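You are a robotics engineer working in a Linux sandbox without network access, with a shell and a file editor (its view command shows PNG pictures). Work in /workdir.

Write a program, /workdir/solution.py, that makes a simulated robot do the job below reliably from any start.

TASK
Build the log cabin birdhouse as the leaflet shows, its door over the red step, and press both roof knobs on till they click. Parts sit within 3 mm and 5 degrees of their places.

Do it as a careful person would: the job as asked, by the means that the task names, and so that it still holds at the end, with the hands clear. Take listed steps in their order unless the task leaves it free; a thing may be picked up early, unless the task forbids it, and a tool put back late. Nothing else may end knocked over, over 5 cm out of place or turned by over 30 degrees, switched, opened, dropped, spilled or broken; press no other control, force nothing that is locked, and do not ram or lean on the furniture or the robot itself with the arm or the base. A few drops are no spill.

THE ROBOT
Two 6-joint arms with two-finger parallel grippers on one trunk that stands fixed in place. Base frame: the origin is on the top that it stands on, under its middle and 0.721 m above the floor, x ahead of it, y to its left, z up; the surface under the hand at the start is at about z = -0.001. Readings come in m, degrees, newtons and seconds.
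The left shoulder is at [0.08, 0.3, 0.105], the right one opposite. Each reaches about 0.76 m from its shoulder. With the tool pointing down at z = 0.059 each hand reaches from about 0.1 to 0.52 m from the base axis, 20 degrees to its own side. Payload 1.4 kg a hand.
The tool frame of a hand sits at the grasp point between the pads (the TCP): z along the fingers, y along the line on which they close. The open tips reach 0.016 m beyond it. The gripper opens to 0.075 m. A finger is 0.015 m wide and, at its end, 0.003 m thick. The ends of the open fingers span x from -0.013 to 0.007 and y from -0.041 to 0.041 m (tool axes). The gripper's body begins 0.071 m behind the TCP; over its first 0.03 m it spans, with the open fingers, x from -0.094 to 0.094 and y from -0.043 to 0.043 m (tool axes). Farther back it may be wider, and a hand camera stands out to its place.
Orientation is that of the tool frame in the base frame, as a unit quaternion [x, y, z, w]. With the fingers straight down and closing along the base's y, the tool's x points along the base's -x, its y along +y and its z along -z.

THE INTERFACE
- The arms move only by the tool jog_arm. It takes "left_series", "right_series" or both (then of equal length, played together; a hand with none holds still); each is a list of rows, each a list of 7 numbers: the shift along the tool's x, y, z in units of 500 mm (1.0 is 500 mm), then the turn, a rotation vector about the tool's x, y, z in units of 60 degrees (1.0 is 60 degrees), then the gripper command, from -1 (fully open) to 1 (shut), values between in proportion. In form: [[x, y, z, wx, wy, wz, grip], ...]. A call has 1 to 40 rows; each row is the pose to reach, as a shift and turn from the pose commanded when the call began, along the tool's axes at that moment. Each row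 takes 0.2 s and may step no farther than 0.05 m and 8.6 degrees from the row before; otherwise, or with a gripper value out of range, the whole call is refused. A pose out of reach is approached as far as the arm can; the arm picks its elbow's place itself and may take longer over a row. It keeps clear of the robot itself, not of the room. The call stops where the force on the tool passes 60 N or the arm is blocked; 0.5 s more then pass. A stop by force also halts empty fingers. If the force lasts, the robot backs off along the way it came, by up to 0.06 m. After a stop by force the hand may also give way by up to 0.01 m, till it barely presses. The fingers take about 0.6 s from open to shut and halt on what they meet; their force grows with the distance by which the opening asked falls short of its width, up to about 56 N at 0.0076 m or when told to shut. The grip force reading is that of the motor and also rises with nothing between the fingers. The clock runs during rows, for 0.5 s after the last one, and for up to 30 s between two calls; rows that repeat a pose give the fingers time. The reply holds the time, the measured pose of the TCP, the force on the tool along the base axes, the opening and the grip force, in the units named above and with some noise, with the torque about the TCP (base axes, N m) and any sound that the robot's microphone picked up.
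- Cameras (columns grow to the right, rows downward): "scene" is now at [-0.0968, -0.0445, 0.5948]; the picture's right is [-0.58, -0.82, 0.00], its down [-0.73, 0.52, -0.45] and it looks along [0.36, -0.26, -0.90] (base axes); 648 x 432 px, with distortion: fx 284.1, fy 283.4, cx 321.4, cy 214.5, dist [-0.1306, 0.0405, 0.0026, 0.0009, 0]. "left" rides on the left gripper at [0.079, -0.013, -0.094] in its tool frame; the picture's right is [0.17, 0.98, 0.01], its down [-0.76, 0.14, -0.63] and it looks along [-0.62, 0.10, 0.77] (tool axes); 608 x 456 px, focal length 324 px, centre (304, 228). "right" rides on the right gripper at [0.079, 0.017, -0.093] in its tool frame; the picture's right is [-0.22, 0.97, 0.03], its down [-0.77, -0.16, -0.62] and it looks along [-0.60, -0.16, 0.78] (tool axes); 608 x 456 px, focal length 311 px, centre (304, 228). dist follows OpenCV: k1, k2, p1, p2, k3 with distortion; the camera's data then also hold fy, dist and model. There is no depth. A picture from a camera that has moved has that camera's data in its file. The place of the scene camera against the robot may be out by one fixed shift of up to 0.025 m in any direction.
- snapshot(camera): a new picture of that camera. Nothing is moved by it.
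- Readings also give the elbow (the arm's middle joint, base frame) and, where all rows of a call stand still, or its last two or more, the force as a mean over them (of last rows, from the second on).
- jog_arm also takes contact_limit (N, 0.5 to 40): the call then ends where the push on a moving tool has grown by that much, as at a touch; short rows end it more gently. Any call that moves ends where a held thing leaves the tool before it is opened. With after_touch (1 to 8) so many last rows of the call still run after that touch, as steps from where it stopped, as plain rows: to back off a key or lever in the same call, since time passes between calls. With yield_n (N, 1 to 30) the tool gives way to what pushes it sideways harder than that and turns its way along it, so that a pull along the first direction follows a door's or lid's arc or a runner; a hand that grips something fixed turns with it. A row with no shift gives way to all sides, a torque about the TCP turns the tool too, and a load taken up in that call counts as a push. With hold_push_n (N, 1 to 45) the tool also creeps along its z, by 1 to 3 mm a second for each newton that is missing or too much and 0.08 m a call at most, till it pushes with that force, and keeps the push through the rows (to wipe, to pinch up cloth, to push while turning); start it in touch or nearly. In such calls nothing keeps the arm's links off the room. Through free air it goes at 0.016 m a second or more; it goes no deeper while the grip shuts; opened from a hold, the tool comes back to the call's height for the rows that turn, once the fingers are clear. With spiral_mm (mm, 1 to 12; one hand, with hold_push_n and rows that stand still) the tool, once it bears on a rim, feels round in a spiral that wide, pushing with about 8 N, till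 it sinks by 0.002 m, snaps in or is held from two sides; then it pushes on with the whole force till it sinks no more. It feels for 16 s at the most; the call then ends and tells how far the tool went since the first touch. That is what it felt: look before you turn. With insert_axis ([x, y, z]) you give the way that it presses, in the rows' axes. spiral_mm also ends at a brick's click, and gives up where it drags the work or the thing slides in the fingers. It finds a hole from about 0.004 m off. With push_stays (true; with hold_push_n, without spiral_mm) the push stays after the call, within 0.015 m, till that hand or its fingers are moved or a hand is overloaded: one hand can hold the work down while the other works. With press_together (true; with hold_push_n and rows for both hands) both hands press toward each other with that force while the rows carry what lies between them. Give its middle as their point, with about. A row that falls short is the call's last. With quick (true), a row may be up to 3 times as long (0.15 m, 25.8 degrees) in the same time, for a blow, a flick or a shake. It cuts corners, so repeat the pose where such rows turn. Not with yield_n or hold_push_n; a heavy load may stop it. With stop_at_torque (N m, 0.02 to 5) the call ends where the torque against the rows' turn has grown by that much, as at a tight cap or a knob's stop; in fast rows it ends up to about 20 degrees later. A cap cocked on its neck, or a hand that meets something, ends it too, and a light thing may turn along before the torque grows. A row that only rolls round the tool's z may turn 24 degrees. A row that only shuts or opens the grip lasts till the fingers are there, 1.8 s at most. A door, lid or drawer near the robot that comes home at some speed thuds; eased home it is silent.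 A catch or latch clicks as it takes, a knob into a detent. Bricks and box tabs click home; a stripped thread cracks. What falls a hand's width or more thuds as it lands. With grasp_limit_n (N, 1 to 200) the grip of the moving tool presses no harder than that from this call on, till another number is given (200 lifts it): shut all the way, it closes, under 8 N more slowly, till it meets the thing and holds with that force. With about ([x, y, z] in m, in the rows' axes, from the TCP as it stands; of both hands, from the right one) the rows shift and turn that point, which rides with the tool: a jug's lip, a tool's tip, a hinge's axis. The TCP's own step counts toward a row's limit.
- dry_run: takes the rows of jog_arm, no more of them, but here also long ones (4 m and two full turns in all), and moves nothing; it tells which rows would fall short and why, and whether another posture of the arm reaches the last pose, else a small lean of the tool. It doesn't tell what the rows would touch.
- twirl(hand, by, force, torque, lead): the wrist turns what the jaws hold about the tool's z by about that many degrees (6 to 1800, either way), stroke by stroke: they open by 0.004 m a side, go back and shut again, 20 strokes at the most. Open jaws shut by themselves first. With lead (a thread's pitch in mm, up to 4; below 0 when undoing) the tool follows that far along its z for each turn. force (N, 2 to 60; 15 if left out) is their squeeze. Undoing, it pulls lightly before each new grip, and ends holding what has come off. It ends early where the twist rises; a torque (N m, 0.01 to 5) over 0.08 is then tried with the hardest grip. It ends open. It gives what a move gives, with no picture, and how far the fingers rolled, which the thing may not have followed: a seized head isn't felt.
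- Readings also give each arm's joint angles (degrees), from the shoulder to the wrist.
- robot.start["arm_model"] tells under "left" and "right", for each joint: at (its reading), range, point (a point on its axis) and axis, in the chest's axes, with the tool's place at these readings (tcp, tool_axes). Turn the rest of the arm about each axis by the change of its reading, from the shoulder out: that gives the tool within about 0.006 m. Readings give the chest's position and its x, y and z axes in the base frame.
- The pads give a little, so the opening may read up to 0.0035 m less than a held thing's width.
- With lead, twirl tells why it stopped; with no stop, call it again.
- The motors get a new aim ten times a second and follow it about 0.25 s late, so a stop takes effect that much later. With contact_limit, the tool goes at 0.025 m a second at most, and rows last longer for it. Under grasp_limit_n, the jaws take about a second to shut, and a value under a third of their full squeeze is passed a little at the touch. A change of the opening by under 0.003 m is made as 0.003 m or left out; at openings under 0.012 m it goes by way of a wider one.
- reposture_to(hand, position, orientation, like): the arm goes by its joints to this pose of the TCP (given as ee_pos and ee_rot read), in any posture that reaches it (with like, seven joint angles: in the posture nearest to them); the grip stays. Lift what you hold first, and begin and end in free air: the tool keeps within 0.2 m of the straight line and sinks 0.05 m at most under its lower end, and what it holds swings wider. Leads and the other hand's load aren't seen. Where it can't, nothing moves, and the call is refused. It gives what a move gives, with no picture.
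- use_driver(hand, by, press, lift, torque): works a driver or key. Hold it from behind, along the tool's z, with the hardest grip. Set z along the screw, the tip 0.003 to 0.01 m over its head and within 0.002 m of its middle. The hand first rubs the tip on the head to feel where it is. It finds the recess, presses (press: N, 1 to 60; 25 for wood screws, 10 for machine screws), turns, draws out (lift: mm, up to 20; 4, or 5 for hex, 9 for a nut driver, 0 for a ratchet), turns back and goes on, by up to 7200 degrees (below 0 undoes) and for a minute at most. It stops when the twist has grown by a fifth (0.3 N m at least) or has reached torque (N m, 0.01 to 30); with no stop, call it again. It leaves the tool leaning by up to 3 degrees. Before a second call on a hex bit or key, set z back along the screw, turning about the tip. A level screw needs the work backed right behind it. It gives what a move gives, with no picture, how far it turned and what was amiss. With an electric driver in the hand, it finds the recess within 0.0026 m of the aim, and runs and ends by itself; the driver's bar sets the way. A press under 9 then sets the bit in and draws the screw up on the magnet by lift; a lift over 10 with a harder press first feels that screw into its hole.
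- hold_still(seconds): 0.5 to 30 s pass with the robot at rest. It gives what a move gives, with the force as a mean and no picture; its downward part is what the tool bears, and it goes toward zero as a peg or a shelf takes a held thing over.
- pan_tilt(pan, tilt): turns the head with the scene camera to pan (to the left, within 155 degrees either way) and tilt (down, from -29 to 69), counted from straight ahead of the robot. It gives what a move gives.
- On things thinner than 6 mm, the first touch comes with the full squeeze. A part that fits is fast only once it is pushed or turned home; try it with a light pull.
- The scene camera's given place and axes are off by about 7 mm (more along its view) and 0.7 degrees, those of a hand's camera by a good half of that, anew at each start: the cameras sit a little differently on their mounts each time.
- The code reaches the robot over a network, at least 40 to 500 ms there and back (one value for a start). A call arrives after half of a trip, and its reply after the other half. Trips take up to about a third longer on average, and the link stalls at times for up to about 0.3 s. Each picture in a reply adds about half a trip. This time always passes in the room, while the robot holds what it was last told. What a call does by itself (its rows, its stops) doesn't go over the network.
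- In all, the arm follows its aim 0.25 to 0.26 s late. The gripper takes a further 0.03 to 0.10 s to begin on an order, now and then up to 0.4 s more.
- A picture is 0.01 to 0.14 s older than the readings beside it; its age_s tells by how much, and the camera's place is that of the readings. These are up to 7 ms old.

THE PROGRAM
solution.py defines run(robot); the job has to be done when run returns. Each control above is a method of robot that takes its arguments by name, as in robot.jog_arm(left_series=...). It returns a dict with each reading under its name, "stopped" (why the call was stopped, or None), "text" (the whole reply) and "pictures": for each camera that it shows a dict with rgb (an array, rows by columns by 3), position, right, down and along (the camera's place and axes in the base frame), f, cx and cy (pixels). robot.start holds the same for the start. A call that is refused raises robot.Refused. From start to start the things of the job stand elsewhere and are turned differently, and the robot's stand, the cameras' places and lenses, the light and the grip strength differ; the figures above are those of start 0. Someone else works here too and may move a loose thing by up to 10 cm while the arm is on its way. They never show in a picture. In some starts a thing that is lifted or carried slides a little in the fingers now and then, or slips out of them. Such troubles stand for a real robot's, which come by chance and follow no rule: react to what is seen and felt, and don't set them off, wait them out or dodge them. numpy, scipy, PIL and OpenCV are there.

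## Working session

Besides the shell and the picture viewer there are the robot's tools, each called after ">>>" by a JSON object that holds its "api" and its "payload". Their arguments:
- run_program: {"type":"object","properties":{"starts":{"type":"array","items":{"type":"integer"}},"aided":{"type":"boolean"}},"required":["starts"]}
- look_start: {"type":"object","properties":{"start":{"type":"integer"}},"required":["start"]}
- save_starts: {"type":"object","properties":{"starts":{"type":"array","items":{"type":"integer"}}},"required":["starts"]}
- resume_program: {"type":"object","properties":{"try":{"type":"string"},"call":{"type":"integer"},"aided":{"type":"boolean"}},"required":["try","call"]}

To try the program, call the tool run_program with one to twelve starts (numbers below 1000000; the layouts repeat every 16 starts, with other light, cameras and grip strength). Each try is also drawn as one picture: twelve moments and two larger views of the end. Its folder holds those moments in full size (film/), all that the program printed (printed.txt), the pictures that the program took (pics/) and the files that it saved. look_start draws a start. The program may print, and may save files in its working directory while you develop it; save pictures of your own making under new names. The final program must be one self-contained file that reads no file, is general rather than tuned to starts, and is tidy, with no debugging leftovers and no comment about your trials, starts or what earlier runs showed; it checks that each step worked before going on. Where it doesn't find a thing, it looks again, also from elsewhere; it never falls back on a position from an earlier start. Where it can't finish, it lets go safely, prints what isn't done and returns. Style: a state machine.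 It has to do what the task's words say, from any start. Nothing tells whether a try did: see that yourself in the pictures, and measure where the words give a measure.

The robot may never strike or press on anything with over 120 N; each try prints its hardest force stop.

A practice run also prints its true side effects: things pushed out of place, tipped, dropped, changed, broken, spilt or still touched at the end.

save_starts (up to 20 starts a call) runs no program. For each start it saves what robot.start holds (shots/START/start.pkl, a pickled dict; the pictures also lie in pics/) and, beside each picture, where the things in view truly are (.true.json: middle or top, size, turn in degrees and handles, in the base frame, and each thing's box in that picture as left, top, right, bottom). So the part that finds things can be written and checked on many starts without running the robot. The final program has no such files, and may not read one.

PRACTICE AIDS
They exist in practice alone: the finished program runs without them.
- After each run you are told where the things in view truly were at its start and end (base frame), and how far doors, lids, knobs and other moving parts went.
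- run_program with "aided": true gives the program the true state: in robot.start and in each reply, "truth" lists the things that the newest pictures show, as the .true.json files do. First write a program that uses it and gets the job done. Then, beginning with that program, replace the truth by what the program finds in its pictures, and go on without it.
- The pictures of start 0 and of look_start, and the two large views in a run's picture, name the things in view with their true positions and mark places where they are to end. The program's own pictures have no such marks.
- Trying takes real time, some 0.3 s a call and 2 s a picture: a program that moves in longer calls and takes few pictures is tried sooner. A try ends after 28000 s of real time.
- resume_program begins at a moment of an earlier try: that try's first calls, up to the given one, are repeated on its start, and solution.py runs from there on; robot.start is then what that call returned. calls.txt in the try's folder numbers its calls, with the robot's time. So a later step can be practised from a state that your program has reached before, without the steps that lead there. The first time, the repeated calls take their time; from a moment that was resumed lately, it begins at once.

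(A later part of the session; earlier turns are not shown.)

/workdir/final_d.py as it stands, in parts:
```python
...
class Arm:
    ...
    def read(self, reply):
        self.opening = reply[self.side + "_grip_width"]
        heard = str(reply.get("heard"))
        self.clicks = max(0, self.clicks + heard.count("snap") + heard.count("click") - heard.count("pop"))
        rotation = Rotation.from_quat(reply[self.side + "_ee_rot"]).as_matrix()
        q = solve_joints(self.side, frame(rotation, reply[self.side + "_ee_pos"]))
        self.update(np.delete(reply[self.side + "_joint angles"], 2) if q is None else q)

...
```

>>> {"api": "resume_program", "payload": {"try": "048_start195", "call": 655, "aided": true}}

```text
start 195: the program ran to its end; ended at 995 s after 9 calls; force stops 0; side effects: none; picture: runs/053_start195/film.png
truly, at the start (base frame, m): birdhouse floor middle [0.334, -0.283, 0.012], turned 83.0 degrees; long log middle [0.355, -0.756, 0.015], turned -8.0 degrees; long log middle [0.359, -0.704, 0.015], turned -3.0 degrees; short log middle [0.433, -0.134, 0.015], turned -7.0 degrees; short log middle [0.437, -0.072, 0.015], turned -3.0 degrees; long log middle [0.373, -0.638, 0.015], turned -13.0 degrees; long log middle [0.373, -0.602, 0.015], turned 168.0 degrees; short log middle [0.448, -0.021, 0.015], turned 3.0 degrees; short log middle [0.444, 0.021, 0.015], turned -1.0 degrees; short log middle [0.428, 0.07, 0.015], turned 8.0 degrees; short log middle [0.426, 0.133, 0.015], turned -1.0 degrees; door gable middle [0.322, -0.062, 0.053], turned -107.0 degrees; plain gable middle [0.242, -0.059, 0.053], turned -89.0 degrees; birdhouse roof middle [0.173, -0.679, 0.042], turned 81.0 degrees; roof knob middle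 [0.295, 0.116, 0.015], turned -5.0 degrees; roof knob middle [0.276, -0.092, 0.015], turned -159.0 degrees
truly, at the end (base frame, m): birdhouse floor middle [0.334, -0.283, 0.012], turned 83.0 degrees; long log middle [0.275, -0.274, 0.065], turned 83.0 degrees; short log middle [0.312, -0.338, 0.035], turned -8.0 degrees; short log middle [0.313, -0.338, 0.055], turned -8.0 degrees; long log middle [0.275, -0.274, 0.045], turned 83.0 degrees; short log middle [0.327, -0.223, 0.035], turned -7.0 degrees; short log middle [0.327, -0.223, 0.055], turned -7.0 degrees; long log middle [0.274, -0.275, 0.025], turned 83.0 degrees; short log middle [0.312, -0.338, 0.075], turned -8.0 degrees; short log middle [0.328, -0.223, 0.075], turned -8.0 degrees; plain gable middle [0.275, -0.274, 0.123], turned -98.0 degrees; birdhouse roof middle [0.319, -0.28, 0.12], turned 82.0 degrees; roof knob middle [0.275, -0.274, 0.17], turned -63.0 degrees; roof knob middle [0.365, -0.286, 0.17], turned 166.0 degrees; gable tray middle [0.362, -0.003, 0.006], turned 90.0 degrees; roof tray middle [0.287, -0.609, 0.006], turned 79.0 degrees
16 parts; worst mm 2.9 worst tilt 0
{'door gable-45': (2.3, 0), 'plain gable45': (2.3, 0), 'birdhouse roof0': (1.4, 0), 'roof knob45': (2.3, 0), 'roof knob-45': (2.3, 0)}
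```

```bash
cd /workdir && cp final_d.py solution.py && cmp solution.py final_d.py && echo restored
```

```text
restored
```

```bash
cd /workdir && cmp solution.py final_d.py && echo same; for k in 187 190 191 192 194 198 200; do echo "== $k"; tail -n 4 runs/048_start$k/calls.txt; done; for k in 187 188 189 190 191 192 193 194 195 196 198 200; do echo "== $k"; cat runs/048_start$k/printed.txt | cut -c1-200 | head -8; done
```

```text
same
== 187
777 1101.2 s jog_arm
778 1101.4 s snapshot
779 1102.7 s dry_run
780 1105.2 s jog_arm
== 190
734 1048.0 s jog_arm
735 1048.2 s snapshot
736 1049.5 s dry_run
737 1052.4 s jog_arm
== 191
636 838.9 s jog_arm
637 839.0 s snapshot
638 840.1 s dry_run
639 842.1 s jog_arm
== 192
670 1080.4 s jog_arm
671 1080.8 s snapshot
672 1082.3 s dry_run
673 1085.2 s jog_arm
== 194
700 910.5 s jog_arm
701 910.6 s snapshot
702 911.8 s dry_run
703 914.6 s jog_arm
== 198
723 1054.6 s jog_arm
724 1054.8 s snapshot
725 1056.0 s dry_run
726 1059.5 s jog_arm
== 200
691 1175.5 s jog_arm
692 1176.0 s snapshot
693 1177.6 s dry_run
694 1180.7 s jog_arm
== 187
check_hold: the gable has slid down in the fingers
The birdhouse is built and both knobs have clicked.
== 188
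The birdhouse is built and both knobs have clicked.
== 189
seat: the short log doesn't go in
carry: stopped in row 5 (right hand): the held thing left the tool; the commanded pose is now the measured one
The birdhouse is built and both knobs have clicked.
== 190
grasp: the arm fell short
The birdhouse is built and both knobs have clicked.
== 191
The birdhouse is built and both knobs have clicked.
== 192
The birdhouse is built and both knobs have clicked.
== 193
carry: stopped in row 6 (right hand): the held thing left the tool; the commanded pose is now the measured one
The birdhouse is built and both knobs have clicked.
== 194
The birdhouse is built and both knobs have clicked.
== 195
The birdhouse is built and both knobs have clicked.
== 196
The birdhouse is built and both knobs have clicked.
== 198
The birdhouse is built and both knobs have clicked.
== 200
The birdhouse is built and both knobs have clicked.
```

```bash
cd /workdir && cp probe2.py solution.py && echo probe in place
```

```text
probe in place
```

>>> {"api": "resume_program", "payload": {"try": "048_start190", "call": 735, "aided": true}}

```text
start 190: the program ran to its end; ended at 1056 s after 9 calls; force stops 0; side effects: none; picture: runs/054_start190/film.png
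truly, at the start (base frame, m): birdhouse floor middle [0.329, -0.191, 0.004], turned 115.0 degrees; long log middle [0.542, -0.583, 0.007], turned 19.0 degrees; long log middle [0.521, -0.537, 0.007], turned 18.0 degrees; short log middle [0.407, 0.005, 0.007], turned 18.0 degrees; short log middle [0.391, 0.036, 0.007], turned 18.0 degrees; long log middle [0.506, -0.491, 0.007], turned -153.0 degrees; long log middle [0.49, -0.444, 0.007], turned 17.0 degrees; short log middle [0.37, 0.094, 0.007], turned 19.0 degrees; short log middle [0.363, 0.131, 0.007], turned 14.0 degrees; long log middle [0.479, -0.407, 0.007], turned 15.0 degrees; long log middle [0.449, -0.359, 0.007], turned 23.0 degrees; short log middle [0.322, 0.175, 0.007], turned 19.0 degrees; short log middle [0.337, 0.216, 0.007], turned 16.0 degrees; door gable middle [0.194, 0.013, 0.045], turned 102.0 degrees; plain gable middle [0.261, 0.038, 0.045], turned -75.0 degrees; birdhouse roof middle [0.324, -0.51, 0.036], turned -67.0 degrees
truly, at the end (base frame, m): birdhouse floor middle [0.329, -0.191, 0.004], turned 115.0 degrees; long log middle [0.274, -0.216, 0.056], turned -65.0 degrees; short log middle [0.339, -0.249, 0.027], turned 26.0 degrees; short log middle [0.289, -0.144, 0.027], turned 25.0 degrees; long log middle [0.274, -0.216, 0.037], turned 115.0 degrees; short log middle [0.29, -0.144, 0.046], turned 26.0 degrees; short log middle [0.339, -0.249, 0.046], turned 26.0 degrees; long log middle [0.354, -0.178, 0.017], turned -65.0 degrees; long log middle [0.273, -0.217, 0.017], turned -65.0 degrees; short log middle [0.339, -0.248, 0.066], turned 26.0 degrees; short log middle [0.289, -0.144, 0.066], turned 25.0 degrees; birdhouse roof middle [0.315, -0.196, 0.112], turned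 -64.0 degrees; roof knob middle [0.355, -0.177, 0.161], turned 144.0 degrees; roof knob middle [0.274, -0.216, 0.161], turned 5.0 degrees; gable tray middle [0.284, 0.092, -0.003], turned 108.0 degrees; roof tray middle [0.411, -0.497, -0.003], turned 108.0 degrees
17 parts; worst mm 2.8 worst tilt 0
{'door gable-45': (1.8, 0), 'plain gable45': (1.0, 0), 'birdhouse roof0': (1.8, 0), 'roof knob-45': (1.8, 0), 'roof knob45': (1.0, 0)}
```

>>> {"api": "resume_program", "payload": {"try": "048_start194", "call": 701, "aided": true}}

```text
start 194: the program ran to its end; ended at 917 s after 9 calls; force stops 0; side effects: none; picture: runs/055_start194/film.png
truly, at the start (base frame, m): birdhouse floor middle [0.359, -0.253, 0.01], turned 97.0 degrees; long log middle [0.328, -0.7, 0.013], turned -173.0 degrees; long log middle [0.312, -0.652, 0.013], turned -2.0 degrees; short log middle [0.396, -0.081, 0.013], turned -14.0 degrees; short log middle [0.397, -0.04, 0.013], turned -9.0 degrees; long log middle [0.315, -0.605, 0.013], turned 5.0 degrees; long log middle [0.33, -0.554, 0.013], turned -1.0 degrees; short log middle [0.41, 0.005, 0.013], turned -14.0 degrees; short log middle [0.393, 0.054, 0.013], turned -8.0 degrees; long log middle [0.312, -0.508, 0.013], turned 176.0 degrees; long log middle [0.323, -0.452, 0.013], turned -10.0 degrees; short log middle [0.414, 0.105, 0.013], turned 5.0 degrees; short log middle [0.425, 0.143, 0.013], turned 1.0 degrees; door gable middle [0.267, -0.013, 0.051], turned -93.0 degrees; plain gable middle [0.204, -0.003, 0.051], turned -86.0 degrees; birdhouse roof middle [0.058, -0.623, 0.039], turned 172.0 degrees
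truly, at the end (base frame, m): birdhouse floor middle [0.359, -0.253, 0.01], turned 97.0 degrees; long log middle [0.299, -0.259, 0.062], turned 96.0 degrees; long log middle [0.299, -0.26, 0.043], turned -84.0 degrees; short log middle [0.35, -0.312, 0.033], turned 7.0 degrees; short log middle [0.337, -0.197, 0.033], turned 7.0 degrees; short log middle [0.35, -0.312, 0.053], turned 7.0 degrees; short log middle [0.338, -0.197, 0.053], turned 7.0 degrees; long log middle [0.299, -0.261, 0.023], turned -84.0 degrees; long log middle [0.388, -0.25, 0.023], turned 97.0 degrees; short log middle [0.349, -0.312, 0.072], turned 7.0 degrees; short log middle [0.338, -0.196, 0.072], turned 7.0 degrees; plain gable middle [0.299, -0.259, 0.12], turned -84.0 degrees; birdhouse roof middle [0.343, -0.254, 0.118], turned -83.0 degrees; roof knob middle [0.299, -0.259, 0.167], turned -115.0 degrees; roof knob middle [0.388, -0.248, 0.167], turned 159.0 degrees; gable tray middle [0.324, 0.042, 0.003], turned 83.0 degrees
17 parts; worst mm 2.4 worst tilt 0
{'door gable-45': (1.6, 0), 'plain gable45': (1.6, 0), 'birdhouse roof0': (1.0, 0), 'roof knob45': (1.6, 0), 'roof knob-45': (1.6, 0)}
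```

>>> {"api": "resume_program", "payload": {"try": "048_start187", "call": 778, "aided": true}}

```text
start 187: the program ran to its end; ended at 1108 s after 9 calls; force stops 0; side effects: none; picture: runs/056_start187/film.png
truly, at the start (base frame, m): birdhouse floor middle [0.376, -0.276, 0.011], turned 93.0 degrees; long log middle [0.414, -0.703, 0.014], turned 1.0 degrees; long log middle [0.4, -0.653, 0.014], turned -2.0 degrees; short log middle [0.436, -0.074, 0.014], turned -9.0 degrees; short log middle [0.407, -0.018, 0.014], turned 8.0 degrees; long log middle [0.397, -0.607, 0.014], turned 2.0 degrees; long log middle [0.409, -0.557, 0.014], turned 1.0 degrees; short log middle [0.434, 0.024, 0.014], turned 3.0 degrees; short log middle [0.419, 0.07, 0.014], turned 6.0 degrees; long log middle [0.413, -0.517, 0.014], turned -4.0 degrees; long log middle [0.394, -0.457, 0.014], turned 10.0 degrees; short log middle [0.426, 0.111, 0.014], turned 9.0 degrees; short log middle [0.437, 0.166, 0.014], turned -5.0 degrees; door gable middle [0.243, -0.015, 0.052], turned -98.0 degrees; plain gable middle [0.286, -0.016, 0.052], turned 81.0 degrees; birdhouse roof middle [0.188, -0.612, 0.041], turned 176.0 degrees
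truly, at the end (base frame, m): birdhouse floor middle [0.376, -0.276, 0.011], turned 93.0 degrees; long log middle [0.316, -0.279, 0.064], turned 92.0 degrees; short log middle [0.363, -0.335, 0.034], turned 3.0 degrees; short log middle [0.358, -0.219, 0.074], turned 3.0 degrees; long log middle [0.316, -0.279, 0.044], turned 93.0 degrees; short log middle [0.358, -0.219, 0.034], turned 3.0 degrees; short log middle [0.364, -0.334, 0.054], turned 3.0 degrees; long log middle [0.405, -0.275, 0.024], turned 93.0 degrees; long log middle [0.315, -0.279, 0.024], turned 93.0 degrees; short log middle [0.358, -0.218, 0.054], turned 3.0 degrees; short log middle [0.363, -0.334, 0.074], turned 3.0 degrees; plain gable middle [0.316, -0.279, 0.122], turned 92.0 degrees; birdhouse roof middle [0.361, -0.277, 0.119], turned -87.0 degrees; roof knob middle [0.316, -0.279, 0.169], turned 148.0 degrees; roof knob middle [0.406, -0.275, 0.169], turned 27.0 degrees; roof tray middle [0.318, -0.585, 0.005], turned 92.0 degrees
17 parts; worst mm 1.5 worst tilt 0
{'door gable-45': (1.3, 0), 'plain gable45': (1.1, 0), 'birdhouse roof0': (1.0, 0), 'roof knob45': (1.1, 0), 'roof knob-45': (1.3, 0)}
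```

```bash
cd /workdir && cp final_d.py solution.py && cmp solution.py final_d.py && echo restored
```

```text
restored
```

```bash
cd /workdir && cp probe2.py solution.py && echo probe in place
```

```text
probe in place
```

>>> {"api": "resume_program", "payload": {"try": "048_start191", "call": 637, "aided": true}}

```text
start 191: the program ran to its end; ended at 845 s after 9 calls; force stops 0; side effects: none; picture: runs/057_start191/film.png
truly, at the start (base frame, m): birdhouse floor middle [0.272, -0.334, 0.004], turned 74.0 degrees; long log middle [0.214, -0.766, 0.007], turned -14.0 degrees; long log middle [0.229, -0.723, 0.007], turned 163.0 degrees; short log middle [0.361, -0.154, 0.007], turned -11.0 degrees; short log middle [0.363, -0.116, 0.007], turned -14.0 degrees; long log middle [0.233, -0.665, 0.007], turned -6.0 degrees; long log middle [0.257, -0.616, 0.007], turned 178.0 degrees; short log middle [0.368, -0.077, 0.007], turned -11.0 degrees; short log middle [0.391, -0.017, 0.007], turned -13.0 degrees; long log middle [0.254, -0.573, 0.007], turned -2.0 degrees; long log middle [0.263, -0.511, 0.007], turned -13.0 degrees; short log middle [0.397, 0.026, 0.007], turned -14.0 degrees; short log middle [0.409, 0.074, 0.007], turned 169.0 degrees; door gable middle [0.254, -0.05, 0.045], turned -99.0 degrees; plain gable middle [0.178, -0.048, 0.045], turned -101.0 degrees; birdhouse roof middle [0.001, -0.536, 0.034], turned 150.0 degrees
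truly, at the end (base frame, m): birdhouse floor middle [0.271, -0.334, 0.004], turned 74.0 degrees; long log middle [0.212, -0.317, 0.057], turned 74.0 degrees; long log middle [0.212, -0.317, 0.017], turned -106.0 degrees; short log middle [0.239, -0.386, 0.027], turned -16.0 degrees; short log middle [0.24, -0.385, 0.047], turned -17.0 degrees; long log middle [0.212, -0.317, 0.037], turned -106.0 degrees; short log middle [0.239, -0.386, 0.067], turned -16.0 degrees; short log middle [0.272, -0.274, 0.027], turned -16.0 degrees; short log middle [0.272, -0.274, 0.047], turned -17.0 degrees; short log middle [0.272, -0.274, 0.067], turned -16.0 degrees; plain gable middle [0.212, -0.318, 0.115], turned -106.0 degrees; birdhouse roof middle [0.255, -0.33, 0.112], turned -106.0 degrees; roof knob middle [0.299, -0.342, 0.162], turned 95.0 degrees; roof knob middle [0.212, -0.318, 0.162], turned -73.0 degrees; roof tray middle [0.162, -0.619, -0.002], turned 78.0 degrees; gable tray middle [0.3, -0.026, -0.002], turned 76.0 degrees
17 parts; worst mm 1.0 worst tilt 0
{'door gable-45': (0.5, 0), 'plain gable45': (1.0, 0), 'birdhouse roof0': (0.7, 0), 'roof knob-45': (0.5, 0), 'roof knob45': (1.0, 0)}
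```

>>> {"api": "resume_program", "payload": {"try": "048_start192", "call": 671, "aided": true}}

```text
start 192: the program ran to its end; ended at 1091 s after 9 calls; force stops 0; side effects: none; picture: runs/058_start192/film.png
truly, at the start (base frame, m): birdhouse floor middle [0.267, -0.264, 0.012], turned 87.0 degrees; long log middle [0.204, -0.695, 0.014], turned 171.0 degrees; long log middle [0.213, -0.651, 0.014], turned -2.0 degrees; short log middle [0.364, -0.127, 0.014], turned -9.0 degrees; short log middle [0.377, -0.072, 0.014], turned -2.0 degrees; long log middle [0.222, -0.61, 0.014], turned -6.0 degrees; long log middle [0.216, -0.547, 0.014], turned -9.0 degrees; short log middle [0.377, -0.031, 0.014], turned -7.0 degrees; short log middle [0.381, 0.031, 0.014], turned -9.0 degrees; long log middle [0.235, -0.505, 0.014], turned 176.0 degrees; long log middle [0.217, -0.459, 0.014], turned -11.0 degrees; short log middle [0.399, 0.067, 0.014], turned 167.0 degrees; short log middle [0.396, 0.114, 0.014], turned -7.0 degrees; door gable middle [0.261, -0.028, 0.053], turned -98.0 degrees; plain gable middle [0.185, -0.024, 0.053], turned -102.0 degrees; birdhouse roof middle [0.036, -0.574, 0.044], turned -99.0 degrees
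truly, at the end (base frame, m): birdhouse floor middle [0.267, -0.264, 0.012], turned 87.0 degrees; long log middle [0.206, -0.26, 0.064], turned 87.0 degrees; short log middle [0.248, -0.321, 0.034], turned -4.0 degrees; short log middle [0.255, -0.205, 0.034], turned -4.0 degrees; long log middle [0.207, -0.26, 0.044], turned 86.0 degrees; short log middle [0.248, -0.321, 0.054], turned -4.0 degrees; short log middle [0.255, -0.205, 0.054], turned -4.0 degrees; long log middle [0.206, -0.26, 0.025], turned -93.0 degrees; short log middle [0.247, -0.321, 0.074], turned -3.0 degrees; short log middle [0.255, -0.205, 0.074], turned 177.0 degrees; plain gable middle [0.207, -0.26, 0.122], turned -94.0 degrees; birdhouse roof middle [0.251, -0.263, 0.12], turned -93.0 degrees; roof knob middle [0.296, -0.265, 0.169], turned -138.0 degrees; roof knob middle [0.207, -0.26, 0.169], turned 122.0 degrees; roof tray middle [0.134, -0.566, 0.005], turned 87.0 degrees; gable tray middle [0.299, 0.004, 0.005], turned 82.0 degrees
17 parts; worst mm 1.6 worst tilt 0
{'door gable-45': (0.7, 0), 'plain gable45': (1.3, 0), 'birdhouse roof0': (0.2, 0), 'roof knob-45': (0.7, 0), 'roof knob45': (1.3, 0)}
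```

>>> {"api": "resume_program", "payload": {"try": "048_start198", "call": 724, "aided": true}}

```text
start 198: the program ran to its end; ended at 1063 s after 9 calls; force stops 0; side effects: none; picture: runs/059_start198/film.png
truly, at the start (base frame, m): birdhouse floor middle [0.272, -0.216, 0.011], turned 105.0 degrees; long log middle [0.384, -0.647, 0.014], turned -8.0 degrees; long log middle [0.395, -0.595, 0.014], turned -2.0 degrees; short log middle [0.358, -0.046, 0.014], turned 6.0 degrees; short log middle [0.355, 0.006, 0.014], turned 179.0 degrees; long log middle [0.384, -0.555, 0.014], turned -3.0 degrees; long log middle [0.396, -0.519, 0.014], turned -5.0 degrees; short log middle [0.372, 0.062, 0.014], turned 12.0 degrees; short log middle [0.355, 0.12, 0.014], turned 2.0 degrees; long log middle [0.405, -0.471, 0.014], turned 1.0 degrees; long log middle [0.378, -0.427, 0.014], turned 3.0 degrees; short log middle [0.354, 0.158, 0.014], turned 5.0 degrees; short log middle [0.334, 0.196, 0.014], turned 0.0 degrees; door gable middle [0.176, 0.009, 0.052], turned -92.0 degrees; plain gable middle [0.25, 0.026, 0.052], turned -86.0 degrees; birdhouse roof middle [0.15, -0.547, 0.04], turned 12.0 degrees
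truly, at the end (base frame, m): birdhouse floor middle [0.273, -0.216, 0.011], turned 105.0 degrees; long log middle [0.214, -0.232, 0.063], turned 105.0 degrees; short log middle [0.272, -0.276, 0.034], turned 15.0 degrees; short log middle [0.243, -0.163, 0.034], turned -165.0 degrees; long log middle [0.214, -0.231, 0.044], turned 104.0 degrees; short log middle [0.272, -0.276, 0.054], turned 15.0 degrees; short log middle [0.242, -0.164, 0.054], turned 15.0 degrees; long log middle [0.214, -0.231, 0.024], turned 105.0 degrees; long log middle [0.301, -0.208, 0.024], turned 105.0 degrees; short log middle [0.243, -0.164, 0.073], turned 15.0 degrees; short log middle [0.272, -0.276, 0.073], turned 15.0 degrees; plain gable middle [0.214, -0.232, 0.121], turned -75.0 degrees; birdhouse roof middle [0.256, -0.221, 0.119], turned 105.0 degrees; roof knob middle [0.214, -0.232, 0.169], turned 1.0 degrees; roof knob middle [0.301, -0.208, 0.169], turned -76.0 degrees; roof tray middle [0.305, -0.531, 0.004], turned 88.0 degrees
17 parts; worst mm 1.8 worst tilt 0
{'door gable-45': (0.7, 0), 'plain gable45': (0.5, 0), 'birdhouse roof0': (1.8, 0), 'roof knob45': (0.5, 0), 'roof knob-45': (0.7, 0)}
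```

>>> {"api": "resume_program", "payload": {"try": "048_start200", "call": 692, "aided": true}}

```text
start 200: the program ran to its end; ended at 1187 s after 9 calls; force stops 0; side effects: none; picture: runs/060_start200/film.png
truly, at the start (base frame, m): birdhouse floor middle [0.259, -0.23, 0.007], turned 97.0 degrees; long log middle [0.423, -0.656, 0.009], turned -156.0 degrees; long log middle [0.404, -0.616, 0.009], turned 24.0 degrees; short log middle [0.332, -0.032, 0.009], turned 0.0 degrees; short log middle [0.3, 0.004, 0.009], turned 180.0 degrees; long log middle [0.39, -0.57, 0.009], turned 14.0 degrees; long log middle [0.38, -0.527, 0.009], turned 12.0 degrees; short log middle [0.323, 0.059, 0.009], turned 1.0 degrees; short log middle [0.313, 0.098, 0.009], turned 7.0 degrees; long log middle [0.369, -0.469, 0.009], turned -166.0 degrees; long log middle [0.347, -0.426, 0.009], turned 6.0 degrees; short log middle [0.291, 0.147, 0.009], turned 5.0 degrees; short log middle [0.284, 0.185, 0.009], turned 4.0 degrees; door gable middle [0.123, -0.003, 0.048], turned -82.0 degrees; plain gable middle [0.2, -0.004, 0.048], turned -79.0 degrees; birdhouse roof middle [0.118, -0.613, 0.036], turned 151.0 degrees
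truly, at the end (base frame, m): birdhouse floor middle [0.259, -0.23, 0.007], turned 97.0 degrees; long log middle [0.199, -0.237, 0.059], turned 97.0 degrees; short log middle [0.25, -0.289, 0.029], turned 7.0 degrees; short log middle [0.237, -0.173, 0.049], turned -173.0 degrees; long log middle [0.199, -0.236, 0.039], turned 97.0 degrees; short log middle [0.236, -0.173, 0.029], turned 7.0 degrees; short log middle [0.237, -0.174, 0.069], turned 7.0 degrees; long log middle [0.198, -0.237, 0.02], turned -83.0 degrees; long log middle [0.288, -0.226, 0.02], turned 97.0 degrees; short log middle [0.251, -0.288, 0.049], turned -173.0 degrees; short log middle [0.251, -0.289, 0.069], turned -173.0 degrees; plain gable middle [0.2, -0.237, 0.117], turned -83.0 degrees; birdhouse roof middle [0.243, -0.232, 0.115], turned -83.0 degrees; roof knob middle [0.288, -0.226, 0.164], turned -15.0 degrees; roof knob middle [0.2, -0.237, 0.164], turned -144.0 degrees; gable tray middle [0.235, 0.063, 0.0], turned 98.0 degrees
17 parts; worst mm 1.8 worst tilt 0
{'door gable-45': (0.7, 0), 'plain gable45': (1.7, 0), 'birdhouse roof0': (0.1, 0), 'roof knob-45': (0.7, 0), 'roof knob45': (1.7, 0)}
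```

```bash
cd /workdir && cp final_d.py solution.py && cmp solution.py final_d.py && echo restored
```

```text
restored
```

```bash
cd /workdir && cmp solution.py final_d.py && echo "solution.py is the tested build" && python -c "import ast;ast.parse(open('solution.py').read());print('parses')" && wc -l solution.py && grep -nE "^(import|from) " solution.py && echo "-- file access / truth:" && (grep -nE "truth|[^_.a-z]open\(|pickle|np\.(load|save)|imread|imwrite|\.save\(" solution.py || echo none) && grep -n "^def run" solution.py
```

```text
solution.py is the tested build
parses
2516 solution.py
10:import itertools
12:import cv2
13:import numpy as np
14:from scipy.spatial import ConvexHull
15:from scipy.spatial.transform import Rotation
-- file access / truth:
none
2515:def run(robot):
```

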